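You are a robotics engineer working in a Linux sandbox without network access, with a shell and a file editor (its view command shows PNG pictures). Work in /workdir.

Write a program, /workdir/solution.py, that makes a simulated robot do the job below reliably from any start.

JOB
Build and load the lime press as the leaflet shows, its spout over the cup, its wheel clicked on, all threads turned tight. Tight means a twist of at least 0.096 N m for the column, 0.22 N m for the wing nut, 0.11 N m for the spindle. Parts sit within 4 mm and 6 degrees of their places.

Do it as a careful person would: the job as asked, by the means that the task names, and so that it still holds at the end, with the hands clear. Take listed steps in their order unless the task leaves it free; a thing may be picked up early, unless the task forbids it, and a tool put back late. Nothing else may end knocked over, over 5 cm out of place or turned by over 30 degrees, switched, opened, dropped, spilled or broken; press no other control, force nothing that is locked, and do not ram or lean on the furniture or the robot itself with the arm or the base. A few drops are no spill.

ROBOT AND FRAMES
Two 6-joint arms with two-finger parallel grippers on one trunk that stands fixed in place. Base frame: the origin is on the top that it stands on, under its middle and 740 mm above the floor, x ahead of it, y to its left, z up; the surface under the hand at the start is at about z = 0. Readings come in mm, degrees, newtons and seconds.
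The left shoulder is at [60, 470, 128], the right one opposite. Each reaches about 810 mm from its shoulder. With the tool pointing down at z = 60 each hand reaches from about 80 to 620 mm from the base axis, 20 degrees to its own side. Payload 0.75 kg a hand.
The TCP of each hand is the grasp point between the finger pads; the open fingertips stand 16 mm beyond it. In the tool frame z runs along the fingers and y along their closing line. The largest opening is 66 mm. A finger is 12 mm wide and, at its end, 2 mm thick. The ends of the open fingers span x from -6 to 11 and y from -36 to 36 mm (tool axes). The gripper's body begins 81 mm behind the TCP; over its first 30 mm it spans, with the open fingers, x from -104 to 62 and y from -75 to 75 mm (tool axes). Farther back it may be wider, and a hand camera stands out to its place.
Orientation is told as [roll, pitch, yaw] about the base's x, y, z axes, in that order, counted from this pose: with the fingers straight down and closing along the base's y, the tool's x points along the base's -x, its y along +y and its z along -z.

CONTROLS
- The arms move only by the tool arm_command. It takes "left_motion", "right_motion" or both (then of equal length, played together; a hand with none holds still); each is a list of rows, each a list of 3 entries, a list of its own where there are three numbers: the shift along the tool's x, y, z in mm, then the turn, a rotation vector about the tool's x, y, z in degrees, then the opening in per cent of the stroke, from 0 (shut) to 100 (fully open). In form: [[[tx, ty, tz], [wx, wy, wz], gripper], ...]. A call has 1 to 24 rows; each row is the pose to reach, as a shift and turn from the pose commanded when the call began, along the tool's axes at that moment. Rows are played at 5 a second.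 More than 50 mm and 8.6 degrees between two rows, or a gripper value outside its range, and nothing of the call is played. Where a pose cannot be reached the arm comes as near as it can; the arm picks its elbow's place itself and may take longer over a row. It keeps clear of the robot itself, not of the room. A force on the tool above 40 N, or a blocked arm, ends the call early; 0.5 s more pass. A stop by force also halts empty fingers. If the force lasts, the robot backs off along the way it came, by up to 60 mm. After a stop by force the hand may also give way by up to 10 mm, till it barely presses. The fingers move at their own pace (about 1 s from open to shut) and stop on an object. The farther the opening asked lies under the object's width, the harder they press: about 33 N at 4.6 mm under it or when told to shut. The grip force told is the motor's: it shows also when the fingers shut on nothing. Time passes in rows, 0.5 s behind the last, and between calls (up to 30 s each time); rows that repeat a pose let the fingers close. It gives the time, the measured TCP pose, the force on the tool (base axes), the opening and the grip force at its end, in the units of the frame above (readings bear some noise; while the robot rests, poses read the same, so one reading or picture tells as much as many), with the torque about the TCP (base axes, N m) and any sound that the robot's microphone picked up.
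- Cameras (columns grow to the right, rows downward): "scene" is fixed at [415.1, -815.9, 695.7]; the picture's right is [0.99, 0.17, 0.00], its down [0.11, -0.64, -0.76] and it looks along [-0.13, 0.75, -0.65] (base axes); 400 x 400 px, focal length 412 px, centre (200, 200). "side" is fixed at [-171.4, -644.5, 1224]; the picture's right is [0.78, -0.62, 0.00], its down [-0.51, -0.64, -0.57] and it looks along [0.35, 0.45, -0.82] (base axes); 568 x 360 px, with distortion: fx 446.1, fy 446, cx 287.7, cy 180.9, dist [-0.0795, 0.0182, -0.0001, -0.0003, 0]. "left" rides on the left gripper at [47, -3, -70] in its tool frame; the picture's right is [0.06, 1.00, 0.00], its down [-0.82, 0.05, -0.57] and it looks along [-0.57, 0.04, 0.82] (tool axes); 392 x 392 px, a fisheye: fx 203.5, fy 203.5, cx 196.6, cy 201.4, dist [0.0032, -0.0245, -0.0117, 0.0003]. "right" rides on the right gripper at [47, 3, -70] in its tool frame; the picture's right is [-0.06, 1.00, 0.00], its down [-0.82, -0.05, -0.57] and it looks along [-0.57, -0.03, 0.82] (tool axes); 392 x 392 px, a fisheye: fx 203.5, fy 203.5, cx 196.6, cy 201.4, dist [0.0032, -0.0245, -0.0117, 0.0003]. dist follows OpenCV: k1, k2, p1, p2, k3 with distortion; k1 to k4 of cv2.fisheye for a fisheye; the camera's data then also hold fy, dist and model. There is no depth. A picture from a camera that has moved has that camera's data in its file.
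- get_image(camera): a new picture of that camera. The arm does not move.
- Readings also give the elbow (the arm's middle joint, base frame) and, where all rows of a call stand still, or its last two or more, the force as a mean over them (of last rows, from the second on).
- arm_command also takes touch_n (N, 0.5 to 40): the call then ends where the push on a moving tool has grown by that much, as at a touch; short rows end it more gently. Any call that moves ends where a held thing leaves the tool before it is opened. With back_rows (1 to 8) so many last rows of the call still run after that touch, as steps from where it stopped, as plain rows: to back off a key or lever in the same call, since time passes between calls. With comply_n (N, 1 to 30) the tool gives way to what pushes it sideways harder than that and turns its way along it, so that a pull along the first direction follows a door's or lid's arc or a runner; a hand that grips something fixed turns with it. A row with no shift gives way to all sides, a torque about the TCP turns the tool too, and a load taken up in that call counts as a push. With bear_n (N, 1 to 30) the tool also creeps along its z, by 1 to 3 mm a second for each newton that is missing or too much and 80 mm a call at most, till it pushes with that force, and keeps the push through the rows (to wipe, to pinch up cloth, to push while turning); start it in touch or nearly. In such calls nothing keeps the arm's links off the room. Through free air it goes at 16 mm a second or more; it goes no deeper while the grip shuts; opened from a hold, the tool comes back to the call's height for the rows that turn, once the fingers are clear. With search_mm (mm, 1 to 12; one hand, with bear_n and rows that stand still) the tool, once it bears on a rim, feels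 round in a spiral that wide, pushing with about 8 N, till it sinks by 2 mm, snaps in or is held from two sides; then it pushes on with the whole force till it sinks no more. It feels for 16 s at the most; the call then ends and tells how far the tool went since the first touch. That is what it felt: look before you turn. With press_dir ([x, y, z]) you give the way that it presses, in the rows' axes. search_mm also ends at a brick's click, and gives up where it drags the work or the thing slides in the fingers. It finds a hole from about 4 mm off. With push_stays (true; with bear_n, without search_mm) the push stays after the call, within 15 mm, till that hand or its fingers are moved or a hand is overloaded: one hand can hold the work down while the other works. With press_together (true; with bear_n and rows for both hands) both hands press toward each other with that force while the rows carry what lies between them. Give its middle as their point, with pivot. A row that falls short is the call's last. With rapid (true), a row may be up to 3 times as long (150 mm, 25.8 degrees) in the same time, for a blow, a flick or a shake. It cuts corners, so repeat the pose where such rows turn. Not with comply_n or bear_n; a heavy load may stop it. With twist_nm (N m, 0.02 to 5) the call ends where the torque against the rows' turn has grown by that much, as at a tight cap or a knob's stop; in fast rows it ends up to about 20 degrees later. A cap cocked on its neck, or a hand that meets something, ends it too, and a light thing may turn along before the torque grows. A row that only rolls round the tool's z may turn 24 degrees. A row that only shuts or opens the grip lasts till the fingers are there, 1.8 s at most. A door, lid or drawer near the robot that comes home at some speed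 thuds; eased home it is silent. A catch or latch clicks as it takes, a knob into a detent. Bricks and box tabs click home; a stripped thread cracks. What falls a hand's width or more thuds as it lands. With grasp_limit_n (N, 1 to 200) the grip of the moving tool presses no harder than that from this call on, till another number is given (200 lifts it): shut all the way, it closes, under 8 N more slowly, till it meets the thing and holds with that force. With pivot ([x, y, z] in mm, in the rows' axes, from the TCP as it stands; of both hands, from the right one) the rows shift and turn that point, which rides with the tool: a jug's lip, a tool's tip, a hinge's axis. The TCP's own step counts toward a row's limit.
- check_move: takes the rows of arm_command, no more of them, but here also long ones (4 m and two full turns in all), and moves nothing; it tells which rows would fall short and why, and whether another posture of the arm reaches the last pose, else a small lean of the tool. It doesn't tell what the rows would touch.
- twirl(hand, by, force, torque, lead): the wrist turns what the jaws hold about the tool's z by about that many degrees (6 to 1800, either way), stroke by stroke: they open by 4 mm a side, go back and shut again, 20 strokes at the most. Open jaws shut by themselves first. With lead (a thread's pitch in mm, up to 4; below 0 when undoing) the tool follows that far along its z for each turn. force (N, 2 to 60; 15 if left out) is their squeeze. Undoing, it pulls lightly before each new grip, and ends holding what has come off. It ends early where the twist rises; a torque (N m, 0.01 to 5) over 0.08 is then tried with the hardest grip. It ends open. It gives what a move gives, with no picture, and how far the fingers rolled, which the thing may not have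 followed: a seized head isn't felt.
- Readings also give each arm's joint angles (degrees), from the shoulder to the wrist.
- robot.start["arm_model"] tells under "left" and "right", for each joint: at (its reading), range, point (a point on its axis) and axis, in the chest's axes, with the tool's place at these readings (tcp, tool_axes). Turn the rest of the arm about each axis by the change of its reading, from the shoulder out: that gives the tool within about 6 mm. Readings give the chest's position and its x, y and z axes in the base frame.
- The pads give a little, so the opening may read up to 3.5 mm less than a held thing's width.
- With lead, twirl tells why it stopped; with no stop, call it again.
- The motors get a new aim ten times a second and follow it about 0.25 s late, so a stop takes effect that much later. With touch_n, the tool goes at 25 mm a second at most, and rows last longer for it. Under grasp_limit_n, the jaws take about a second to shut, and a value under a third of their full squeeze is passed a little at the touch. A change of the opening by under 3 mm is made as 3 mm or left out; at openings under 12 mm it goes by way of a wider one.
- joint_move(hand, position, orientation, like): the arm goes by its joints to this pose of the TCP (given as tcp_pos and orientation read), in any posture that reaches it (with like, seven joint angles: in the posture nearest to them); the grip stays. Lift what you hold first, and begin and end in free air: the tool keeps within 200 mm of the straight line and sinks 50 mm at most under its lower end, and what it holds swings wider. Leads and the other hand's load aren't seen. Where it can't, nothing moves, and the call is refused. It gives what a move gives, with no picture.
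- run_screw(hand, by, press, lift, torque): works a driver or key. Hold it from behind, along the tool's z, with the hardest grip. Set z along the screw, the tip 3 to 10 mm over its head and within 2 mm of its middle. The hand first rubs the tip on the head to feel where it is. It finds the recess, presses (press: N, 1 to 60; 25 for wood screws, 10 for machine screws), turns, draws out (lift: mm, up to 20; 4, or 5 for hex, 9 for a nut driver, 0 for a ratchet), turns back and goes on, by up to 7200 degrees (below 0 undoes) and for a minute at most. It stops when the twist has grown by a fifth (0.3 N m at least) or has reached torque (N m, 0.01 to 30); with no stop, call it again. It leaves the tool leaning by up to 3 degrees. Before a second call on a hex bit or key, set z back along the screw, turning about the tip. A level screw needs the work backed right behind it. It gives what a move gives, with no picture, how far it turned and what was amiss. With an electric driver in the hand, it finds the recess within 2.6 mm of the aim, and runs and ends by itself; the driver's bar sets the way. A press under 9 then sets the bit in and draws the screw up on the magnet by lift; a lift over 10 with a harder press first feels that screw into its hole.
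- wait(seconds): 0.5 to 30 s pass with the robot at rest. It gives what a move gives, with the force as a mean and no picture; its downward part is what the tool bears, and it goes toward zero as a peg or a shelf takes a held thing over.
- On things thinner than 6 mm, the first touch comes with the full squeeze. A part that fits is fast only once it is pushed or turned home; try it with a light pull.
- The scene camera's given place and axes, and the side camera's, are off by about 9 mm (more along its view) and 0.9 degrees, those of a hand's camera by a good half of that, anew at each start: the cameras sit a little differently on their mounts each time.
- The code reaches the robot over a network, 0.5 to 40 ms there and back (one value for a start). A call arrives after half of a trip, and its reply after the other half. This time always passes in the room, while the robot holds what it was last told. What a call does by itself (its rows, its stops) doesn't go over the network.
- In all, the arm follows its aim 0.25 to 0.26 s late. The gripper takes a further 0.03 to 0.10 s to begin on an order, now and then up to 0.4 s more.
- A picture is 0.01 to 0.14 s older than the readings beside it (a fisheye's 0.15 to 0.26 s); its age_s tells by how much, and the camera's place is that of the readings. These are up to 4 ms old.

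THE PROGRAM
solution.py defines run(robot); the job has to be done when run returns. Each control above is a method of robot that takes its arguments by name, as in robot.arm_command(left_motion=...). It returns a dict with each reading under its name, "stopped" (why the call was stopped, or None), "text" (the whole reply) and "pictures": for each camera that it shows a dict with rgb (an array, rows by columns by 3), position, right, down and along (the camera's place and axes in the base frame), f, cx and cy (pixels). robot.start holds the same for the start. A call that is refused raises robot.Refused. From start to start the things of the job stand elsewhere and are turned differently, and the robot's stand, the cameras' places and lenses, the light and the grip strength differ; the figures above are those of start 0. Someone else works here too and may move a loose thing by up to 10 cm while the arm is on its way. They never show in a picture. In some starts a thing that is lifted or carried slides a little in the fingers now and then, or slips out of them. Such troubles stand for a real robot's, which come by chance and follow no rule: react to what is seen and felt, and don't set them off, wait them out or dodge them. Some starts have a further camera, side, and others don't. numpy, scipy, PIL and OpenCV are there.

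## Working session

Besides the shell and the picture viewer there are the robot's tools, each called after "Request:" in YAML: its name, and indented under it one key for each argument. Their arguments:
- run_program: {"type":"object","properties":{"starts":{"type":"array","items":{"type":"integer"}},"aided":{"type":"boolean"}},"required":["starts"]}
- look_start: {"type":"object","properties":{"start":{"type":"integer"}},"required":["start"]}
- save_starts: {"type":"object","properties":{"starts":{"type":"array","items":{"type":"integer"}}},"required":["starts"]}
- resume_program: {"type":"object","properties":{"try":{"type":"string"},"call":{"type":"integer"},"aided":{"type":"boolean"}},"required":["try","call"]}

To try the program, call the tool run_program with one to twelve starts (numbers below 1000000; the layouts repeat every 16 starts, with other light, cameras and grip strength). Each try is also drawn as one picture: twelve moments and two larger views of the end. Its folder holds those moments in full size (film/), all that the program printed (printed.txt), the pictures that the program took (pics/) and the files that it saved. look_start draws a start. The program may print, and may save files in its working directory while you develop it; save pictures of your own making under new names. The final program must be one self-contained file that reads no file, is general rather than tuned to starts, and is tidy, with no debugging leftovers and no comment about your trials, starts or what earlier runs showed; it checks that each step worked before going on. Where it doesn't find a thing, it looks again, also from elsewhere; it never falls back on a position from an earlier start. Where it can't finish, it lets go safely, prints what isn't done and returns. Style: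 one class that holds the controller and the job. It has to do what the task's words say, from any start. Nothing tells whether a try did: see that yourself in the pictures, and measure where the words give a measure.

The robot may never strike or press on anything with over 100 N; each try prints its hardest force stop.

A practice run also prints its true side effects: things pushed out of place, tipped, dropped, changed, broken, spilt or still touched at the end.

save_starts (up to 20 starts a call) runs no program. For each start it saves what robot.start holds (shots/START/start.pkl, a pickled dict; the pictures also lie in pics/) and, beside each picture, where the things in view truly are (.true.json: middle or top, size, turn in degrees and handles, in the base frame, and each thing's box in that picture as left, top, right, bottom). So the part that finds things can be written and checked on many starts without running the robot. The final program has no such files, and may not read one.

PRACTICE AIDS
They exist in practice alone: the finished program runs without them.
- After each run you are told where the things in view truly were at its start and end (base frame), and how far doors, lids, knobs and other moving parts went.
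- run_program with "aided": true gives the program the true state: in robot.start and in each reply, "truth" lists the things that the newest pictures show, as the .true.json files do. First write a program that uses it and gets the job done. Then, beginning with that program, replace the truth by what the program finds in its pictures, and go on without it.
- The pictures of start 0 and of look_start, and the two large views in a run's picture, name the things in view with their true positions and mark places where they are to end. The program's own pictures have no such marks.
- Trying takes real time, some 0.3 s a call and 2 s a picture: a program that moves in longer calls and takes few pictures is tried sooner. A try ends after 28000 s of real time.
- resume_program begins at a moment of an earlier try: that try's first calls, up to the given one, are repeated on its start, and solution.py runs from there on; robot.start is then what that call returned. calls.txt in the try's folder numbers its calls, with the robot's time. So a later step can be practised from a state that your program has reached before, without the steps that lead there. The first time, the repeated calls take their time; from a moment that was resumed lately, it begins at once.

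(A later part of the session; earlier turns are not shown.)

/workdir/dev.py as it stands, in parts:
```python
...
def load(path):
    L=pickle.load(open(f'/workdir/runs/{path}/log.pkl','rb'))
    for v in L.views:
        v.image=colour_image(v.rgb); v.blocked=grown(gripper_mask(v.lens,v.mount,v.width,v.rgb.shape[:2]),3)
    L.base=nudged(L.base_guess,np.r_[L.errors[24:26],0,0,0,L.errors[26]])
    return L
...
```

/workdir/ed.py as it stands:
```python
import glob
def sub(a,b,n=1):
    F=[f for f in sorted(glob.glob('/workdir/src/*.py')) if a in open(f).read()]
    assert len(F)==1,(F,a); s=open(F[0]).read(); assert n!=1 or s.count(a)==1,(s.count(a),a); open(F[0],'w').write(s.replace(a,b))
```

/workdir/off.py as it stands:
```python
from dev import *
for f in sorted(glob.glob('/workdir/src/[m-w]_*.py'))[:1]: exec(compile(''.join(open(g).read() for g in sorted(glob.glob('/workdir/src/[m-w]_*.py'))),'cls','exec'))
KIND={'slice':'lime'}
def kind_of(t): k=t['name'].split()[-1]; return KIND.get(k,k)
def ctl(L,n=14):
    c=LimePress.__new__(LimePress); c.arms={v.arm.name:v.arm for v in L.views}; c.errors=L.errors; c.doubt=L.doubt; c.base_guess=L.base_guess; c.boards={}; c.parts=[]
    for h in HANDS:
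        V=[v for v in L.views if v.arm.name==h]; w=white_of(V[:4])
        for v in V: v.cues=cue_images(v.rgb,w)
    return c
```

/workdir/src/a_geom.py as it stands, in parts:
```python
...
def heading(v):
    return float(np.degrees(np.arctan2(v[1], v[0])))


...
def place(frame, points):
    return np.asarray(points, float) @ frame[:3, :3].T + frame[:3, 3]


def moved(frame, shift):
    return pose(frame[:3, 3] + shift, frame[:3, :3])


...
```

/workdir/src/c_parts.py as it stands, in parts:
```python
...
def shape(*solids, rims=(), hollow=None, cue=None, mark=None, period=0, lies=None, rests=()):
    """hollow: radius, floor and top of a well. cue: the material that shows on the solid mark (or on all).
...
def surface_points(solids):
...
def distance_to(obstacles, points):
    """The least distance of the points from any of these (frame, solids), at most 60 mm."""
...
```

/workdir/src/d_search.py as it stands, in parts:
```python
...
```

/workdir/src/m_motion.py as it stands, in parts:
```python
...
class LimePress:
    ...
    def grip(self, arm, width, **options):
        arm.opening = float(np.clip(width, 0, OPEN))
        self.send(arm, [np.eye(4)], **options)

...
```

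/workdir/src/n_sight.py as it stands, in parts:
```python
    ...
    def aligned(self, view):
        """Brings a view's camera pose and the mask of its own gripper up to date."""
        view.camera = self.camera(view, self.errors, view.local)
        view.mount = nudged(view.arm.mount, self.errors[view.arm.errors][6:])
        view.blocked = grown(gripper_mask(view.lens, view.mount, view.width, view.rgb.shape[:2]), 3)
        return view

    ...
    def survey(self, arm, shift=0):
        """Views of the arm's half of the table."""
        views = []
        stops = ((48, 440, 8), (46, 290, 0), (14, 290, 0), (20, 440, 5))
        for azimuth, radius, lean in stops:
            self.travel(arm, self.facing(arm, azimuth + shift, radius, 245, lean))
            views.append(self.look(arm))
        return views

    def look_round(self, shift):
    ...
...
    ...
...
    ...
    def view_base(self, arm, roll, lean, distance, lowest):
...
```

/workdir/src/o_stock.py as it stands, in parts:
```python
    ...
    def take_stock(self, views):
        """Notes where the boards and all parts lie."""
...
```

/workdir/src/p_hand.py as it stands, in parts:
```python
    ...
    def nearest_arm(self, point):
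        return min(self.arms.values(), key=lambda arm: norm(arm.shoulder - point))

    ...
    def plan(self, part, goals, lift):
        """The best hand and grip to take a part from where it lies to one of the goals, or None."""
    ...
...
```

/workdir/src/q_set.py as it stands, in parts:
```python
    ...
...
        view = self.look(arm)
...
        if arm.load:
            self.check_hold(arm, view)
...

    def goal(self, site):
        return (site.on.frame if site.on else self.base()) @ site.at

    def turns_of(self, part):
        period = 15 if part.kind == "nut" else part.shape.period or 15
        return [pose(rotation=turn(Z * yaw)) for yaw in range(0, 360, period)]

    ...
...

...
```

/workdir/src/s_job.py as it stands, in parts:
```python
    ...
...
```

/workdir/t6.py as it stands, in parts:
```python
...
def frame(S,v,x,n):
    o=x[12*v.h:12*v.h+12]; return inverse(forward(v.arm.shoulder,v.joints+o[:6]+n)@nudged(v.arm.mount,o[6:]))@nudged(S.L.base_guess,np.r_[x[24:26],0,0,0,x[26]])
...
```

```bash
        found = inverse(before) @ part.frame
        arm.load, arm.grip, part.seat, part.source = part, grip, None, part.frame
        arm.hold = swung(plan.hold, place(plan.hold, grip.point), Y * difference(found, plan.hold)[4])
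        arm.hold = moved(arm.hold, place(found - arm.hold, grip.point) * [1, 0, 1])
        tool, points, obstacles = self.tool(arm), self.carried_points(arm), self.obstacles([part])
        rise = next((rise for rise in range(14, 80, 6) if distance_to(obstacles, place(tool, points) + Z * rise) > 4), 14)
        self.slide(arm, moved(tool, Z * rise), 10)
        return arm

    def let_go(self, arm, opening, back=25):
        """Opens the fingers and draws them back."""
        if arm.load:
            arm.load.frame = self.tool(arm) @ arm.hold
        arm.load = arm.hold = None
        self.grip(arm, opening, grasp_limit_n=200)
        self.slide(arm, self.tool(arm) @ pose(-Z * back), 12)

    def put_down(self, arm, frame):
        """Sets the load down where it can rest."""
        self.travel(arm, self.hold_at(arm, frame, 24), pace=36)
        self.slide(arm, self.hold_at(arm, frame, 6), 6)
        self.settle(arm, self.hold_at(arm, frame, 0.5), 1.2)
        self.let_go(arm, min(arm.grip.opening, arm.grip.width + 10))
        self.grip(arm, OPEN)

    def open_places(self, part, arm):
        """Points on the table or a board with room all round, those handiest for the arm first."""
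        (floors, fixtures), places = self.floors(), []
        obstacles = self.obstacles([part, *self.boards.values()]) + fixtures
        reach = max(norm(corner - part.shape.middle) for body in part.shape.solids for corner in body.corners)
        for azimuth, radius in itertools.product(range(-15, 70, 5), range(250, 440, 20)):
            point = self.facing(arm, azimuth, radius, 10)[:3, 3]
            ring = circle(min(reach, 50) + 6, 9, point[:2], 12)
            inside = [distance_to(floors, each[None]) < 0 for each in ring]
            room = distance_to(obstacles, circle(reach, 15, point[:2], 16))
            if len(set(inside)) == 1 and room > 10 and abs(point[1]) < 500 and self.is_free(point + Z * 8, part):
                places.append((room - 0.1 * abs(radius - 340), point * [1, 1, inside[0]]))
        return [point for _, point in sorted(places, key=lambda entry: -entry[0])]

    def lay_anew(self, part, views):
        """Moves a part that no hand can take to its seat to a handier place, its top towards the arm."""
        arm = views[0].arm
        for point in self.open_places(part, arm)[:12:4]:
            for swing in (0, 45, -45, 90, -90):
                goal = laid(part.shape, part.frame, point, heading(arm.shoulder - point) + swing)
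                plan = self.plan(part, [goal], 24)
                if plan:
                    return self.put_down(self.grasp(part, plan, views), goal)
        raise Trouble(f"no hand can take the {part.kind}")

    def check_hold(self, arm, view):
        """Sees how the load lies in the fingers."""
        part, tool = arm.load, self.tool(arm)
        axes = np.kron(np.eye(2), tool[:3, :3])
        lever = np.eye(6)
        lever[:3, 3:] = np.cross(np.eye(3), arm.hold[:3, :3] @ (part.shape.middle - arm.grip.point)).T * np.pi / 180
        doubt = axes @ lever @ np.diag([1.5, 0.5, 2, 0.7, 2, 0.7]) ** 2 @ lever.T @ axes.T
        doubt[5, 5] += 2.5 ** 2 * (part.shape.period == 360)
        result = fit_part(part.shape, tool @ arm.hold, [view], doubt, (8, 5, 3, 2))
        DEBUG and print("  hold %.2f" % result.support, result.count, difference(inverse(tool) @ result.frame, arm.hold))
        if result.support > 0.4:
            arm.hold = inverse(tool) @ result.frame
        return result.support
E
python3 - <<'E'
from ed import sub
sub('import itertools\n','import contextlib\nimport itertools\n')
sub('''def likely_places(form, views, tilts):''','''def laid(form, frame, point, yaw):
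    """A frame turned to a yaw and set to rest on a level floor, its middle over the point."""
    lying, axes = abs(frame[2, 2]) < 0.6, frame[:3, :3]
    axes = turn(Z * (yaw - heading(axes[:, 2 if lying else 0]))) @ axes
    axes = turn_onto(axes[:, 2], turn(Z * yaw) @ turn(Y * (form.lies if lying else 0)) @ Z) @ axes
    low = min((body.corners @ axes[2]).min() for body in form.solids)
    return pose(point - axes @ form.middle * [1, 1, 0] - Z * low, axes)


def likely_places(form, views, tilts):''')
sub('''def grips(point, width, depth, squeeze=200, spins=ANY_SPIN, leans=LEANS, gap=16):''','''def grips(point, width, depth, squeeze=200, spins=ANY_SPIN, leans=LEANS, gap=16, cost=0):''')
sub('''                 opening=min(OPEN, width + gap))''','''                 opening=min(OPEN, width + gap), cost=cost + 0.25 * abs(lean))''')
sub('''    "spindle": grips(Z * 58, 28, 8, leans=LEANS + STEEP_LEANS),''','''    "spindle": grips(Z * 58, 28, 8, leans=LEANS + STEEP_LEANS) + grips(Z * 38, 11.6, 4, leans=(64, 75, 90), gap=12, cost=40),''')
sub('''    "wheel": grips(Z * 12, 56, 9),''','''    "wheel": grips(Z * 12, 56, 8),''')
sub('seat=None, misses=[], fallen=False)','seat=None, misses=[], failures=[], fallen=False, lost=False)')
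sub('''        self.reply = self.robot.arm_command(**{arm.name + "_motion": rows}, **options)
        return not self.reply["stopped"] and "out of reach" not in self.reply["text"]''','''        self.reply = self.robot.arm_command(**{arm.name + "_motion": rows}, **options)
        self.clicked |= any(sound in str(self.reply.get("heard")) for sound in ("snap", "click"))
        if arm.load and (self.width(arm) < arm.grip.width - 4.5 or "left the tool" in str(self.reply["stopped"])):
            self.lose(arm)
        return not self.reply["stopped"] and "out of reach" not in self.reply["text"]

    def lose(self, arm):
        """Notes that the load has fallen, somewhere under the hand."""
        part, middle = arm.load, place(self.tool(arm) @ arm.hold, arm.load.shape.middle)
        part.frame, part.fallen, part.lost = pose([*middle[:2], 5]), True, True
        arm.load = arm.hold = None
        arm.play = -sag(arm.shoulder, self.read_joints(arm))
        raise Trouble(f"the {part.kind} has slipped out of the fingers")''')
sub('''        self.base_guess = self.busy = None
''','''        self.base_guess = self.busy = None
        self.clicked = False
''')
sub('''        return self.run_joints(arm, track, rapid=True)''','''        if not self.run_joints(arm, track, rapid=True) and norm(self.tool(arm)[:3, 3] - goal[:3, 3]) > 12:
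            raise Trouble(f"the {arm.name} arm has been stopped on its way")''')
sub('''            other, self.busy = self.busy, None
            self.park(other)''','''            self.park(self.busy)''')
sub('''            result = lying_steel(form, frame, showing, floors, span=15, yaws=yaws)''','''            result = lying_steel(form, frame, showing, floors, span=15, yaws=yaws)''')
sub('''        form = part.shape
        known = self.obstacles(''','''        if not views:
            return []
        form = part.shape
        known = self.obstacles(''')
s=open('src/c_parts.py').read(); i=s.index('THREADS = {'); j=s.index('}',i)+1
s=s[:i]+'''# How a threaded part is held (height on it, depth of the fingertips, width, opening, squeeze), its thread
# (pitch, most strokes), the rise of torque that tells its end and the torque, over the wrist's friction, that is tight.
THREADS = {
    "column": Data(height=126, depth=13, width=19.2, opening=31, squeeze=16, pitch=1.25, strokes=16, notice=0.06, tight=0.12),
    "nut": Data(height=6, depth=3, width=15.6, opening=50, squeeze=200, pitch=1.25, strokes=22, notice=0.07, tight=0.31),
    "spindle": Data(height=58, depth=7, width=28, opening=40, squeeze=14, pitch=5, strokes=18, notice=0.08, tight=0.19),
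}'''+s[j:]
open('src/c_parts.py','w').write(s)
sub('''def site(on, position, entry, step=2.0, release=0.0, yaw=0, sink=3.0):
    """A seat on a part (or on the base), entered at the height entry; the hand lets go at the height release.

    The load is in when it has sunk that far past the entry; where it has not, it is tried a step aside.
    """
    return Data(on=on, at=pose(position, turn(Z * yaw)), entry=entry, step=step, release=release, sink=sink)''','''def site(on, position, entry, step=2.0, release=0.0, yaw=0, sink=3.0, push=9.0):
    """A seat on a part (or on the base), entered at the height entry; the hand lets go at the height release.

    The hand aims up to push past the entry. The load is in when it has sunk by sink; else it is tried a step aside.
    """
    return Data(on=on, at=pose(position, turn(Z * yaw)), entry=entry, step=step, release=release, sink=sink, push=push)''')
E
python3 - <<'E'
s=open('/workdir/src/q_set.py').read()
i=s.index('    def goal(self, site):')
s=s[:i]+'''    def sight_site(self, arm, site):
        """Takes a look at a site from where the hand is."""
        view = self.look(arm)
        seen = self.sight_base(view)
        if arm.load:
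            self.check_hold(arm, view)
        return (site.on and self.sight_part(site.on, [view]) > 0.35) or seen

    def goal(self, site):
        return (site.on.frame if site.on else self.base()) @ site.at

    def turns_of(self, part):
        period = 15 if part.kind == "nut" else part.shape.period or 15
        return [pose(rotation=turn(Z * yaw)) for yaw in range(0, 360, period)]

    def height(self, arm, goal):
        """How far the load is above a goal."""
        return place(self.tool(arm) @ arm.hold, arm.grip.point * [1, 1, 0])[2] - goal[2, 3]

    def hold_at(self, arm, goal, height, shift=np.zeros(3)):
        return moved(goal, shift + Z * height) @ inverse(arm.hold)

    def hover(self, arm, site):
        """Brings the load over its site and takes a look at both; gives its goal, turned as the hand likes it."""
        part, lift = arm.load, site.entry + 12
        for _ in range(3):
            obstacles, before = self.obstacles([part]), arm.hold
            spin = min(self.turns_of(part), key=lambda spin: self.end_strain(
                arm, self.hold_at(arm, self.goal(site) @ spin, site.release), arm.grip, lift - site.release, obstacles))
            self.travel(arm, self.hold_at(arm, self.goal(site) @ spin, lift), pace=36)
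            if not self.sight_site(arm, site):
                self.find_base_again(arm)
            elif norm(difference(arm.hold, before)[3:]) < 6:
                break
        return self.goal(site) @ spin

    def press_to(self, arm, goal, height, shift=np.zeros(3)):
        """Lowers the load towards a height; gives the height that it gets to."""
        start = self.height(arm, goal)
        heights = list(np.linspace(start, height, int(abs(start - height) / 3) + 2)[1:]) + [height]
        self.run_joints(arm, [joints_for(arm.shoulder, self.hold_at(arm, goal, h, shift)) for h in heights], contact=True)
        return self.height(arm, goal)

    def poke(self, arm, goal, site, shift):
        """Lowers the load onto its seat from just above; gives the height at which it comes to rest."""
        self.slide(arm, self.hold_at(arm, goal, site.entry + 7, shift), 5)
        self.settle(arm, self.hold_at(arm, goal, site.entry + 3, shift), max(0.6, site.step / 2.5))
        error = (self.tool(arm) @ arm.hold)[:3, 3] - goal[:3, 3]
        reached = self.press_to(arm, goal, max(site.entry - 6, -2.5), shift)
        if site.entry - 3 < reached < site.entry + 2 and (self.reply[arm.name + "_ft_force"][2] < 6 or site.push > 9):
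            reached = self.press_to(arm, goal, max(site.entry - site.push, -site.push / 2), shift)
        DEBUG and print("  poke", shift[:2], "at", error, "reached %.1f of entry %.1f" % (reached, site.entry), self.reply[arm.name + "_ft_force"])
        return reached

    def feed(self, arm, goal, site):
        """Pokes the load at its seat, in widening rings, until it sinks past the entry; gives the shift that fits."""
        entry = site.entry
        if site.sink < 3:
            entry = self.poke(arm, goal, site, unit(self.tool(arm)[:3, 1] * [1, 1, 0]) * 6)
        rings = [ring * site.step * turn(Z * (at + 30 * ring)) @ X for ring in (1, 2) for at in range(0, 360, 60 // ring)]
        for shift in [np.zeros(3)] + rings[:6 if not arm.load.retried else 18]:
            if self.poke(arm, goal, site, shift) < entry - site.sink:
                return shift
        self.slide(arm, self.hold_at(arm, goal, site.entry + 12), 5)
        raise Trouble(f"the {arm.load.kind} does not go into its place")

    def fetch(self, part, site):
        """The arm that holds the part, ready for its site; takes it up if none does."""
        for arm in self.arms.values():
            if arm.load is part:
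                return arm
        goal = moved(self.goal(site), Z * site.release)
        return self.pick(part, [goal @ spin for spin in self.turns_of(part)], site.entry + 12 - site.release)

    def set_in(self, part, site, gap=9):
        """Fetches a part, lowers it onto its seat and lets go of it; gives the arm."""
        arm = self.fetch(part, site)
        goal = self.hover(arm, site)
        if site.release >= site.entry:
            self.settle(arm, self.hold_at(arm, goal, site.entry + 3))
            self.settle(arm, self.hold_at(arm, goal, site.release))
        else:
            shift = self.feed(arm, goal, site)
            if self.height(arm, goal) > site.release + 1 and site.sink >= 3:
                self.press_to(arm, goal, site.release - 2, shift)
        DEBUG and print("  down to %.1f" % self.height(arm, goal), self.reply[arm.name + "_ft_force"])
        self.let_go(arm, min(arm.grip.opening, arm.grip.width + gap))
        self.seat(part, goal)
        return arm

    def seat(self, part, frame):
        part.frame, part.seat = frame, inverse(self.base()) @ frame

    def two_views(self, arm, part):
        views = [self.look(arm)]
        self.sight_base(views[0])
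        views.append(self.look_at(arm, part, views))
        self.sight_base(views[1])
        return [self.aligned(view) for view in views]

    def inspect(self, part, views, slack=3.8):
        """Checks that a part rests on its seat; it counts as loose again if it is seen to lie otherwise."""
        form, hiding = part.shape, self.in_view(part)
        seated = refit(form, [part.frame], views, (slack + 1, slack + 1, 1), 0.4, hiding)
        if form.period == 360:
            seated = aim_spout(form, seated.frame, views, hiding)
        loose = refit(form, [part.frame], views, (7.5, 7.5, 12), 4, hiding)
        found = loose if 0.85 * loose.support > seated.support else seated
        error = difference(found.frame, part.frame)
        DEBUG and print("  inspect", part.kind, "%.2f %.2f" % (seated.support, loose.support), error, (inverse(self.base()) @ found.frame)[:3, 3])
        askew = norm(error[3:5]) > 5 or (form.period == 360 and abs(error[5]) > 4)
        if found.support < 0.25 or norm(error[:2]) > slack or abs(error[2]) > 3.5 or askew:
            part.frame, part.seat, part.fallen = found.frame, None, True
            raise Trouble(f"the {part.kind} does not sit in its place")
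        self.seat(part, nudged(part.frame, error * [1, 1, 0, 0, 0, 1]))

    def stack(self, part, site):
        """Sets a part in its place and sees that it sits there."""
        if part.seat is None:
            self.grip(self.set_in(part, site, 4.5 if part.kind == "lime" else 9), OPEN)
        arm = self.busy or self.nearest_arm(part.frame[:3, 3])
        self.inspect(part, self.two_views(arm, part), 6.5 if part.kind == "lime" else 3.8)
'''
open('/workdir/src/q_set.py','w').write(s)
E
cat > src/r_turn.py <<'E'

    # ------------------------------------------------------------ turning threads

    def over(self, arm, point, depth, roll):
        """The most upright tool pose that has a point between the pads, with the wrist at this roll."""
        azimuth = heading(point - arm.shoulder)
        for lean in np.arange(0, 40, 0.5):
            axes = tool_axes(azimuth, lean)
            tool = pose(point - axes[:, 2] * (PAD[2] - depth), axes)
            if norm(tool[:3, 3] - HAND_LENGTH * tool[:3, 2] - arm.shoulder) < 599:
                break
        return tool @ pose(rotation=turn(Z * roll))

    def twist(self, arm):
        """The torque that the wrist exerts clockwise."""
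        return -float(self.read_pose(arm.name)[:3, 2] @ self.reply[arm.name + "_moment"])

    def wrist(self, arm):
        return self.read_joints(arm)[5]

    def roll(self, arm, by, pace=23.0, **options):
        """Rolls the wrist; gives how far it has gone."""
        start = self.wrist(arm)
        steps = np.linspace(0, by, int(abs(by) / pace) + 2)[1:]
        self.send(arm, [pose(rotation=turn(Z * step)) for step in steps], **options)
        return self.wrist(arm) - start

    def round_thread(self, arm, part, site, roll, rise=0.0):
        """The tool pose with the fingers round a threaded part, or that far above."""
        thread, point = THREADS[part.kind], self.goal(site)[:3, 3]
        return self.over(arm, np.r_[point[:2], part.frame[2, 3] + thread.height + rise], thread.depth, roll)

    def wrist_friction(self, arm):
        """The torque that it takes to roll the empty hand."""
        self.roll(arm, -20)
        readings = []
        for _ in range(4):
            self.roll(arm, 5)
            readings.append(self.twist(arm))
        return float(np.clip(np.median(readings), 0.02, 0.2))

    def fasten(self, part, site):
        """Sets a threaded part on its thread and turns it down until it is tight."""
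        thread = THREADS[part.kind]
        if part.seat is None:
            self.set_in(part, site)
            self.seat(part, moved(part.frame, Z * site.release))
        point = place(part.frame, Z * thread.height)
        arm, start = self.nearest_arm(point), -90.0
        if part.kind == "nut":
            start = wrap(heading(point - arm.shoulder) - heading(part.frame[:3, 0]) + 50, 180) - 50
        clear = part.shape.height - thread.height + thread.depth + 10
        self.travel(arm, self.round_thread(arm, part, site, start, clear), pace=36)
        self.grip(arm, thread.opening, grasp_limit_n=thread.squeeze)
        friction = self.wrist_friction(arm)
        self.sight_site(arm, site)
        self.slide(arm, self.round_thread(arm, part, site, start, clear / 2), 8)
        self.settle(arm, self.round_thread(arm, part, site, start))
        DEBUG and print("  wind", part.kind, arm.name, "lean %.1f" % angle(self.tool(arm)[:3, 2], -Z), "start %.0f friction %.2f" % (start, friction))
        try:
            self.wind(arm, part, site, friction)
        finally:
            self.grip(arm, thread.opening, grasp_limit_n=200)
            self.slide(arm, self.round_thread(arm, part, site, self.wrist(arm), clear), 12)
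            self.grip(arm, OPEN)

    def wind(self, arm, part, site, friction):
        """Turns a part down its thread, half a turn a stroke, and tightens it at the end."""
        thread, total = THREADS[part.kind], 0.0
        for stroke in range(thread.strokes):
            before = self.tool(arm)
            self.grip(arm, 0, grasp_limit_n=thread.squeeze)
            width, pulled = self.width(arm), difference(self.tool(arm), before)
            if width < thread.width - 4.5:
                part.seat, part.fallen = None, True
                raise Trouble(f"the {part.kind} is not on its thread")
            gone = self.roll(arm, min(180.0, 160 - self.wrist(arm)), twist_nm=thread.notice)
            total += gone
            self.seat(part, moved(part.frame, -Z * min(thread.pitch * gone / 360, part.frame[2, 3] - self.goal(site)[2, 3])))
            DEBUG and print("  stroke %d w %.1f pull" % (stroke, width), pulled[:3], "gone %.0f total %.0f M %.2f w %.1f" % (gone, total, self.twist(arm), self.width(arm)), difference(self.tool(arm), before)[:3], near_truth(self, part))
            overdue = thread.pitch * total / 360 > 1.15 * site.release
            if (self.reply["stopped"] or overdue) and self.tighten(arm, part, site, friction):
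                return self.seat(part, moved(part.frame, Z * (self.goal(site) - part.frame)[2, 3]))
            start = -90.0 if part.kind != "nut" else wrap(self.wrist(arm) + 70, 180) - 70
            self.regrip(arm, part, site, start, look=stroke % 2)
        raise Trouble(f"the {part.kind} does not get tight")

    def regrip(self, arm, part, site, roll, look=False):
        """Opens the fingers, rolls them back and centres them anew round the part."""
        self.grip(arm, THREADS[part.kind].opening)
        self.roll(arm, roll - self.wrist(arm))
        if look:
            self.sight_site(arm, site)
        goal = self.round_thread(arm, part, site, roll)
        error = difference(self.tool(arm), goal)
        if norm(error[:2]) > 1.0 or abs(error[2]) > 2.0:
            self.settle(arm, goal)

    def tighten(self, arm, part, site, friction):
        """Turns on in small steps with the full squeeze; tells whether the thread holds the wanted torque.

        The fingers slip on a round part before its thread can come to harm; a nut is turned by its wings.
        """
        winged, tight = part.kind == "nut", THREADS[part.kind].tight
        if not winged or self.wrist(arm) > 45:
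            self.regrip(arm, part, site, self.wrist(arm) - 180 if winged else -25.0)
        self.grip(arm, 0, grasp_limit_n=200)
        torques = []
        while self.wrist(arm) < 160 and len(torques) < (28 if winged else 10):
            self.roll(arm, 4 if winged else 5)
            torques.append(self.twist(arm) - friction)
            held = torques[-1] > tight if winged else len(torques) > 4 and np.median(torques[-4:]) > tight
            if held or (len(torques) > 5 and max(torques[-5:]) < 0.07):
                break
        DEBUG and print("  tighten", np.array(torques).round(2).tolist(), "w", self.width(arm), near_truth(self, part))
        return bool(torques) and held

    # ------------------------------------------------------------ the wheel

    def click_on(self, wheel, site):
        """Sets the wheel on the spindle's peg and presses on it with the fingertips until it clicks."""
        if wheel.seat is None:
            self.clicked = False
            self.grip(self.set_in(wheel, site), OPEN)
        top = place(self.goal(site), Z * (wheel.shape.height + site.release))
        arm = self.nearest_arm(top)
        if not self.clicked:
            self.travel(arm, self.over(arm, top + Z * 22, 0, 0), pace=36)
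            self.sight_site(arm, site)
            top[:2] = self.goal(site)[:2, 3]
            self.grip(arm, 0, grasp_limit_n=200)
            self.settle(arm, self.over(arm, top + Z * 3, 0, 0), 1.2)
            for force in (8, 14, 20, 25, 30, 30):
                self.send(arm, [np.eye(4)] * 6, bear_n=force, press_dir=(-self.tool(arm)[2, :3]).tolist())
                off = place(self.tool(arm), Z * PAD[2]) - top
                DEBUG and print("  press", force, off, self.reply[arm.name + "_ft_force"], self.clicked, near_truth(self, wheel))
                if self.clicked or norm(off[:2]) > 12 or off[2] < -10:
                    break
            self.slide(arm, moved(self.tool(arm), Z * 12), 6)
            self.slide(arm, self.over(arm, top + Z * 30, 0, 0), 10)
            self.grip(arm, OPEN)
        if not self.clicked:
            self.inspect(wheel, self.two_views(self.busy, wheel))
            raise Trouble("the wheel has not clicked on")
E
cat > src/s_job.py <<'E'

    # ------------------------------------------------------------ the job

    def steps(self):
        """The leaflet's steps in their order, each as what is done, with which part and at which site."""
        parts = {kind: [part for part in self.parts if part.kind == kind] for kind in SHAPES}
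        (cup,), (pan,), (disc,), (basket,), (plunger,), (bar,), (spindle,), (wheel,) = (parts[kind] for kind in (
            "cup", "pan", "disc", "basket", "plunger", "crossbar", "spindle", "wheel"))
        sides = (STUD_SPAN, -STUD_SPAN)
        return [
            (self.stack, cup, site(None, [RING_AT, 0, PLATE_TOP], 7.3)),
            (self.stack, pan, site(None, [PRESS_AT, 0, 52], 8, 1.6, yaw=180)),
            (self.stack, disc, site(pan, [0, 0, 11.2], 8, 1.3)),
            (self.stack, basket, site(disc, [0, 0, 0], 8)),
            *((self.stack, lime, site(basket, [0, 0, floor], 62 - floor, release=62 - floor))
              for lime, floor in zip(parts["lime"], (8, 20))),
            (self.stack, plunger, site(basket, [0, 0, 32], 30)),
            *((self.fasten, column, site(None, [PRESS_AT, side, PLATE_TOP], 16, release=5))
              for column, side in zip(parts["column"], sides)),
            (self.stack, bar, site(None, [PRESS_AT, 0, 156.5], 28.5, 1.0, yaw=90)),
            *((self.stack, washer, site(bar, [side, 0, 12], 16.5, 1.3, release=3.5)) for washer, side in zip(parts["washer"], sides)),
            *((self.fasten, nut, site(bar, [side, 0, 14.5], 14, 1.5, release=7.5)) for nut, side in zip(parts["nut"], sides)),
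            (self.fasten, spindle, site(bar, [0, 0, -4.5], 22.5, 2.0, release=20, sink=1.1)),
            (self.click_on, wheel, site(bar, [0, 0, 61.5], 12, 1.3, release=2, push=18)),
        ]

    def carry_out(self, action, part, site):
        """Does one step; after trouble it clears the hand and tries again."""
        for attempt in range(6):
            part.retried = attempt > 0
            try:
                return action(part, site)
            except (Trouble, self.robot.Refused) as trouble:
                print(f"{trouble}.")
                with contextlib.suppress(Trouble, self.robot.Refused):
                    self.recover(put_back=attempt % 2)
        raise Trouble(f"the {part.kind} cannot be fitted")

    def recover(self, put_back):
        """Raises the working hand; an empty one is opened, a load may be put back to be taken anew."""
        arm = self.busy
        if arm is None:
            return
        if not arm.load:
            self.grip(arm, min(OPEN, self.width(arm) + 10), grasp_limit_n=200)
        tool = self.tool(arm)
        ways = [moved(tool, Z * 25), tool @ pose(-Z * 25), moved(tool, Z * 15 + unit(arm.shoulder - tool[:3, 3]) * 15)]
        obstacles, carried = self.obstacles([arm.load]), self.carried_points(arm)
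        best = max(ways, key=lambda way: self.room_at(arm, way, obstacles, carried))
        if reach_to_spare(arm.shoulder, best) > 0:
            self.slide(arm, best, 8)
        if not arm.load:
            self.grip(arm, OPEN)
        elif put_back:
            arm.load.failures.append((arm, arm.grip))
            self.put_down(arm, arm.load.source)

    def withdraw(self):
        """Puts down what is still held and takes the hands away from the press."""
        for _ in range(3):
            with contextlib.suppress(Trouble, self.robot.Refused):
                if self.busy and self.busy.load:
                    self.put_down(self.busy, self.busy.load.source)
                if self.busy:
                    self.park(self.busy)
                return
            with contextlib.suppress(Trouble, self.robot.Refused):
                self.recover(put_back=False)

    def prepare(self):
        """Finds the base and the parts, and calibrates both hands at the base."""
        self.take_stock(self.calibrate())
        for arm in self.arms.values():
            for roll, lean in ((0, 25), (50, 5), (-50, 5)):
                with contextlib.suppress(Trouble):
                    self.view_base(arm, roll, lean, 170, 120)

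    def build(self):
        steps = None
        try:
            self.prepare()
            steps = self.steps()
            while steps:
                self.carry_out(*steps[0])
                steps.pop(0)
            print("The press is built and loaded.")
        except (Trouble, self.robot.Refused) as trouble:
            print(f"Stopped: {trouble}. Not fitted:", ", ".join(step[1].kind for step in steps) if steps else "all parts")
        finally:
            self.withdraw()
E
cat > src/z_run.py <<'E'


def run(robot):
    LimePress(robot).build()
E
python3 - <<'E'
import sys; sys.path.insert(0,'/workdir')
from ed import sub
sub('fallen=False, lost=False)','fallen=False, lost=False, retried=False)')
sub('''    def view_base(self, arm, roll''','''    def find_base_again(self, arm):
        """Looks at the base from farther off and, where it has been moved, takes up its new place."""
        if self.view_base(arm, 0, 20, 300, 260).fitted or any(part.seat is not None for part in self.parts):
            return
        views = [self.view_base(arm, roll, 10, 320, 260) for roll in (40, -40)]
        self.place_base(views)
        for view in views:
            self.learn_from_base(view, (22, 14, 8, 5, 3, 2.5), self.in_view(None))

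    def place_base(self, views):
        """Takes a first guess of the base's place from its red plate."""
        patch = find_patch(views, "red", PLATE_TOP, 4)
        if patch is None:
            raise Trouble("the base is not to be seen")
        self.base_guess = pose(patch[:3, 3], turn(Z * wrap(heading(patch[:3, 1]), 180)))
        self.errors[24:], self.doubt[24:], self.doubt[:, 24:] = 0, 0, 0
        self.doubt[24:, 24:] = np.diag([15, 15, 4]) ** 2

    def view_base(self, arm, roll''')
sub('''        patch = find_patch(views, "red", PLATE_TOP, 4)
        if patch is None:
            raise Trouble("the base is not to be seen")
        self.base_guess = pose(patch[:3, 3], turn(Z * wrap(heading(patch[:3, 1]), 180)))
        for arm in (right, left):''','''        self.place_base(views)
        for arm in (right, left):''')
sub('''        self.learn_from_base(view, (22, 14, 8, 5, 3, 2.5))
        return view''','''        view.fitted = self.learn_from_base(view, (22, 14, 8, 5, 3, 2.5), self.in_view(None) if self.started else ())
        return view''')
sub('''        self.clicked = False
        self.boards''','''        self.clicked = self.started = False
        self.boards''')
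sub('''                    self.view_base(arm, roll, lean, 170, 120)
''','''                    self.view_base(arm, roll, lean, 170, 120)
        self.started = True
''')
sub("p.fallen=getattr(p,'fallen',False)","[setattr(p,k,getattr(p,k,x)) for k,x in dict(fallen=False,lost=False,retried=False,failures=[]).items()]")
sub("        f=getattr(s.r,k)\n","        f=getattr(s.r,k)\n        if k=='Refused': return f\n")
sub("def run(robot):\n    if RESUME","""def rel(name):
    if 'red press base' not in TRUTH: return []
    b=TRUTH['red press base'][0]; R=turn(Z*(b['yaw']+90)).T
    return [((R@(np.array(t['centre'])-[*b['centre'][:2],0])).round(1).tolist(),t['yaw'],t['tilt']) for n in TRUTH if name in n for t in TRUTH[n]]
def P(c,kind,i=0): return [p for p in c.parts if p.kind==kind][i]
def near_truth(c,part):
    m=place(inverse(c.base())@part.frame,part.shape.middle)
    return min(rel(part.kind),key=lambda x:norm(x[0]-m),default='')
def run(robot):
    if RESUME""")
sub("'click','thud'","'click','snap','thud'")
E
cat > ex_full.py <<'E'
def experiment(c):
    if not c.parts: c.prepare(); mark(c)
    try:
        for f,p,s in c.steps():
            if not getattr(p,'done',0):
                c.carry_out(f,p,s); p.done=1; print('TRUE',p.kind,near_truth(c,p),tr('base')); mark(c,p.kind)
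        out='ALL DONE'
    except Trouble as e: out='FAILED %s'%e
    finally: c.withdraw()
    print(' '*700); print(out)
E
./build.sh ex_full.py; python3 -m pyflakes solution.py 2>/dev/null | head
```

```text
(no output)
```

```bash
cd /workdir; for r in 021_start4 021_start5 022_start5; do grep -B1 -A2 "base False" runs/$r/printed.txt | cut -c1-70 | tr '\n' '|' | cut -c1-1200; echo; done
cat > t21.py <<'E'
from off import *
import io,contextlib as cl
LimePress.allowed=lambda *a:True
for s in map(int,sys.argv[1:]):
    L=load(f'008_start{s}' if s<12 else f'024_start{s}'); c=ctl(L); c.started=True; c.busy=None; c.reply={'left_grip_width':66,'right_grip_width':66}
    for a in c.arms.values(): a.load=None
    c.take_stock([c.aligned(v) for v in L.views[:14]]); out=[]
    for f,p,st in c.steps():
        t=time.time(); goal=moved(c.goal(st),Z*st.release)
        if p.frame is None: out.append(p.kind+':none'); continue
        pl=c.plan(p,[goal@x for x in c.turns_of(p)],st.entry+12-st.release)
        if pl is None:
            arm=c.nearest_arm(p.frame[:3,3]); ok=None
            for point in c.open_places(p,arm)[:12:4]:
                for sw in (0,45,-45,90,-90):
                    g=laid(p.shape,p.frame,point,heading(arm.shoulder-point)+sw); ok=c.plan(p,[g],24)
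                    if ok: break
                if ok: break
            if ok: p.frame=g; pl=c.plan(p,[goal@x for x in c.turns_of(p)],st.entry+12-st.release)
            out.append('RELAY(%s %s)'%(ok and (ok.grip.lean,ok.grip.width),point.round()))
        out.append('%s:%s'%(p.kind[:4],pl and '%s%d/%d'%(pl.arm.name[0],pl.grip.lean,pl.cost))+('(%.0fs)'%(time.time()-t) if time.time()-t>4 else ''))
        c.seat(p,c.goal(st))
    print(s,' '.join(out))
E
python3 t21.py 0 1 2 3 4 5 6 > o1.txt 2>&1 & python3 t21.py 7 8 9 10 11 13 14 > o2.txt 2>&1; wait; cat o1.txt o2.txt
```

```text
  [176 236s] left joints allow a turn about the tool's z of: [170.0, -|  base False [0. 0. 0.]|TROUBLE the disc has slipped out of the fingers|  measure disc [394.5 322.3  14.5] [0.0, 0.0, 1.0] support 0.94 colour|--|  down to 7.0 [0.7, 0.4, 0.0]|  base False [0. 0. 0.]|TRUE [([23.0, 70.0, 107.0], -37.0, 0), ([110.0, -229.0, 94.0], -93.0, |== mark 395 t=515 set|--|  grasp [-0.8 -0.3 -1.3 -0.1  0.5 -0.1] w 29.6 f 32.9 [2.0, 2.2, 0.9]|  base False [0. 0. 0.]|  hold 0.72 349 [ 0.1 -0.   0.9 -0.4  0.3  0.2]|  poke [0. 0.] at [ 0.1 -0.8 32.8] reached 14.1 of entry 27.0 [5.6, 8.|


  grasp [-0.6  0.7 -0.1  0.1  0.1  0.1] w 20.8 f 33.3 [2.4, 1.8, 0.0]|  base False [0. 0. 0.]|  hold 0.73 61 [-0.1 -0.1 -0.1  0.1 -0.6 -0. ]|  sight crossbar 0.64 273 [-0.6 -0.9 -0.5 -0. ]|--|  down to 7.2 [1.6, 4.7, -0.9]|  base False [0. 0. 0.]|  base False [0. 0. 0.]|  inspect washer 0.66 0.70 [1.4 1.1 2.1 0.  0.  1.5] [ 23.7  70.2 171.|TRUE washer [([22.0, 69.0, 170.0], -119.0, 0), ([-80.0, -167.0, 22.0],|--|  down to 2.3 [5.2, 5.6, 2.6]|  base False [0. 0. 0.]|  inspect washer 0.70 0.73 [-0.4  0.7  2.1 -0.   0.1 -0.4] [ 22.1 -68.|TRUE washer [([21.0, 70.0, 170.0], -120.0, 0), ([22.0, -69.0, 170.0], |--|  grasp [-0.1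  0.4 -1.   0.2 -0.1  0.4] w 27.0 f 33.2 [0.0, -2.3, 3.3]|  base False [0. 0. 0.]|  hold 0.85 169 [ 0.8  0.4  1.8 -0.4  2.5  0.4]|  sight crossbar 0.75 184 [ 0.   0.2 -0.1 -0.4]|--|TROUBLE the spindle does not go into its place|  base False [0. 0. 0.]|  hold 0.68 171 [ 4.5  0.   0.5 -0.1  4.1  0.1]|  sight crossbar 0.56 177 [ 2.9 -1.8 -0.  -2. ]|

0 cup:l-10/5 pan:l0/4 disc:l0/12 bask:l10/2 lime:l10/2 lime:l10/4 plun:l10/2 colu:r20/5 colu:r0/0 cros:r0/3 wash:r20/21 wash:r0/8 RELAY(None [ 329. -446.    0.]) nut:None nut:r90/42 spin:r75/30 whee:r10/3
1 cup:l-10/6 pan:l0/4 RELAY(None [346. 305.  10.]) disc:None bask:l20/5 lime:l10/9 lime:l-20/12 plun:l20/5 colu:r20/5 colu:r0/0 cros:r10/7 wash:r20/25 wash:r0/11 nut:r56/20 nut:r90/51 spin:r90/37 whee:r20/10
2 cup:l0/1 pan:l0/4 disc:l0/12 bask:l10/2 lime:l10/2 lime:l10/4 plun:l10/3 colu:r10/4 colu:r0/0 cros:r0/3 wash:r20/23 wash:r0/9 nut:r90/40 nut:r0/2 spin:r56/24 whee:r10/5
3 cup:l0/1 pan:l0/3 RELAY(None [369. 497.   0.]) disc:None bask:l0/1 lime:l10/3 lime:l0/6 plun:l10/2 colu:r30/8 colu:r0/0 cros:r-20/20 wash:r30/29 wash:r0/10 nut:r38/28 nut:r10/5 spin:r-64/42 whee:r-30/14
4 cup:l0/2 pan:l0/2 RELAY(None [191. 189.   0.]) disc:None bask:l0/0 lime:l0/0 lime:l0/0 plun:l0/0 colu:r46/18 colu:r10/3 cros:r30/22 wash:l10/16 wash:r20/19 RELAY(None [ 398. -379.    0.]) nut:None RELAY(None [ 398. -379.    0.]) nut:None spin:r46/12 whee:r38/23
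5 cup:l0/1 pan:l0/5 RELAY(None [430. 470.   0.]) disc:None bask:l0/2 lime:l10/3 lime:l10/4 plun:l10/3 colu:r30/8 colu:r0/0 cros:r20/13 wash:r30/30 wash:r0/11 nut:r75/38 nut:r10/6 spin:r46/22 whee:r30/14
6 cup:l0/2 pan:l0/1 disc:l0/12 bask:l0/2 lime:l10/3 lime:l-10/7 plun:l10/2 colu:r30/8 colu:r0/0 cros:r20/12 wash:l30/25 wash:r10/14 nut:r56/22 nut:r10/5 spin:r90/92 whee:r30/14
7 cup:l10/8 pan:l20/13 RELAY(None [398. 379.   0.]) disc:None bask:l30/8 lime:r20/8 lime:l-30/16 plun:r30/8 colu:r10/2 colu:r0/0 cros:r0/4 wash:r10/16 wash:r0/7 nut:r64/31 nut:r0/1 spin:r75/77 whee:r10/3
8 cup:l0/2 pan:l0/3 RELAY(None [377. 322.  10.]) disc:None bask:l0/2 lime:l10/3 lime:l10/4 plun:l10/3 colu:r30/8 colu:r0/0 cros:r20/12 wash:l30/26 wash:r0/14 nut:r38/16 nut:r10/6 spin:r30/13 whee:r-30/16
9 cup:l0/2 pan:l0/4 disc:l0/13 bask:l10/2 lime:l10/2 lime:l10/3 plun:l10/3 colu:r10/4 colu:r0/0 cros:r0/3 wash:r-20/22 wash:r0/8 nut:r-20/13 nut:r0/2 spin:r64/38 whee:r10/6
10 cup:l10/9 pan:l20/25 disc:l20/24 bask:l30/7 lime:r10/6 lime:l-30/15 plun:r30/8 colu:r10/2 colu:r0/0 cros:r0/4 wash:r10/14 wash:r0/11 nut:r56/23 nut:r0/1 spin:r30/13 whee:r10/5
11 cup:l0/1 pan:l0/0 disc:l0/17 bask:l0/2 lime:l10/3 lime:l-10/7 plun:l10/3 colu:r30/8 colu:r0/0 cros:r20/11 wash:l30/26 wash:r0/10 nut:r56/27 RELAY(None [ 191. -189.    0.]) nut:None spin:r90/51 whee:r30/14
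13 cup:l0/3 pan:l0/2 RELAY(None [369. 497.   0.]) disc:None bask:l0/2 lime:l10/3 RELAY(None [369. 497.   0.]) lime:None plun:l10/2 colu:r30/8 colu:r0/0 cros:r20/11 wash:r30/28 wash:r0/10 RELAY(None [ 370. -470.    0.]) nut:None nut:r10/5 spin:r75/37 whee:r-30/14
14 cup:l10/7 pan:l20/13 disc:l20/22 bask:l30/11 lime:l-30/17 lime:r20/14 plun:r30/8 colu:r10/2 colu:r0/0 cros:r0/4 wash:r10/14 wash:r0/7 nut:r-20/12 nut:r0/1 spin:r64/90 whee:r10/4
```

```bash
cd /workdir; grep -B6 -A3 "disc has slipped" runs/021_start4/printed.txt | cut -c1-250; python3 - <<'E'
from ed import sub
sub('''        obstacles = self.obstacles([part, *self.boards.values()]) + fixtures
        plans = []
''','''        obstacles = self.obstacles([part, *self.boards.values()]) + fixtures
        sunk = np.clip(distance_to(floors, place(part.frame, surface_points(part.shape.solids))), -5, 0)
        floors, plans = [(moved(frame, Z * sunk), solids) for frame, solids in floors], []
''')
sub('''        for _ in range(3):
            obstacles, before = self.obstacles([part]), arm.hold''','''        for attempt in range(3):
            obstacles, before = self.obstacles([part]), arm.hold''')
sub('''            if not self.sight_site(arm, site):
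                self.find_base_again(arm)''','''            if not self.sight_site(arm, site) and attempt == 0:
                self.find_base_again(arm)''')
sub('''        if self.view_base(arm, 0, 20, 300, 260).fitted or any(part.seat is not None for part in self.parts):
            return
        views = [self.view_base(arm, roll, 10, 320, 260) for roll in (40, -40)]
        self.place_base(views)
''','''        views = []
        for roll in (0, 40, -40):
            views.append(self.view_base(arm, roll, 15, 330, 280))
            if views[-1].fitted:
                return
        self.place_base(views)
''')
E
python3 t21.py 0 1 3 4 5 > o1.txt 2>&1 & python3 t21.py 7 8 11 13 > o2.txt 2>&1; wait; cat o1.txt o2.txt | grep -o "^[0-9]*\|RELAY[^:]*:[^ ]*" | tr '\n' ' '
```

```text
  measure disc [356.  392.7  14.6] [0.0, 0.0, 1.0] support 0.89 colour 0.85
  plan disc left lean 0 w 50.6 cost 8 127
  last look 0.91 0.94 [ 0.1 -0.   0.1 -0.2 -0.1 -0.1] [ 0.2 -0.   0.1 -0.  -0.1 -0. ]
  grasp [-0.2 -0.  -0.9 -0.1 -0.1  0.2] w 49.1 f 32.6 [1.6, -0.2, 1.8]
  [176 236s] left joints allow a turn about the tool's z of: [170.0, -170.0] / heard: thud / stopped in row 8 (left hand): the held thing left the tool; the commanded pose is now the measured one
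  base False [0. 0. 0.]
TROUBLE the disc has slipped out of the fingers
  measure disc [394.5 322.3  14.5] [0.0, 0.0, 1.0] support 0.94 colour 0.92
  plan disc left lean 0 w 50.6 cost 9 116
  last look 0.95 0.99 [ 0.   0.1  0.2 -0.1  0.1 -0.3] [ 0.   0.1  0.1  0.1 -0.1 -0. ]
0 RELAY(None [ 329. -446.    0.]) nut:None 1 3 4 RELAY(None [ 398. -379.    0.]) nut:None RELAY(None [ 398. -379.    0.]) nut:None 5 7 8 11 RELAY(None [ 191. -189.    0.]) nut:None 13 
```

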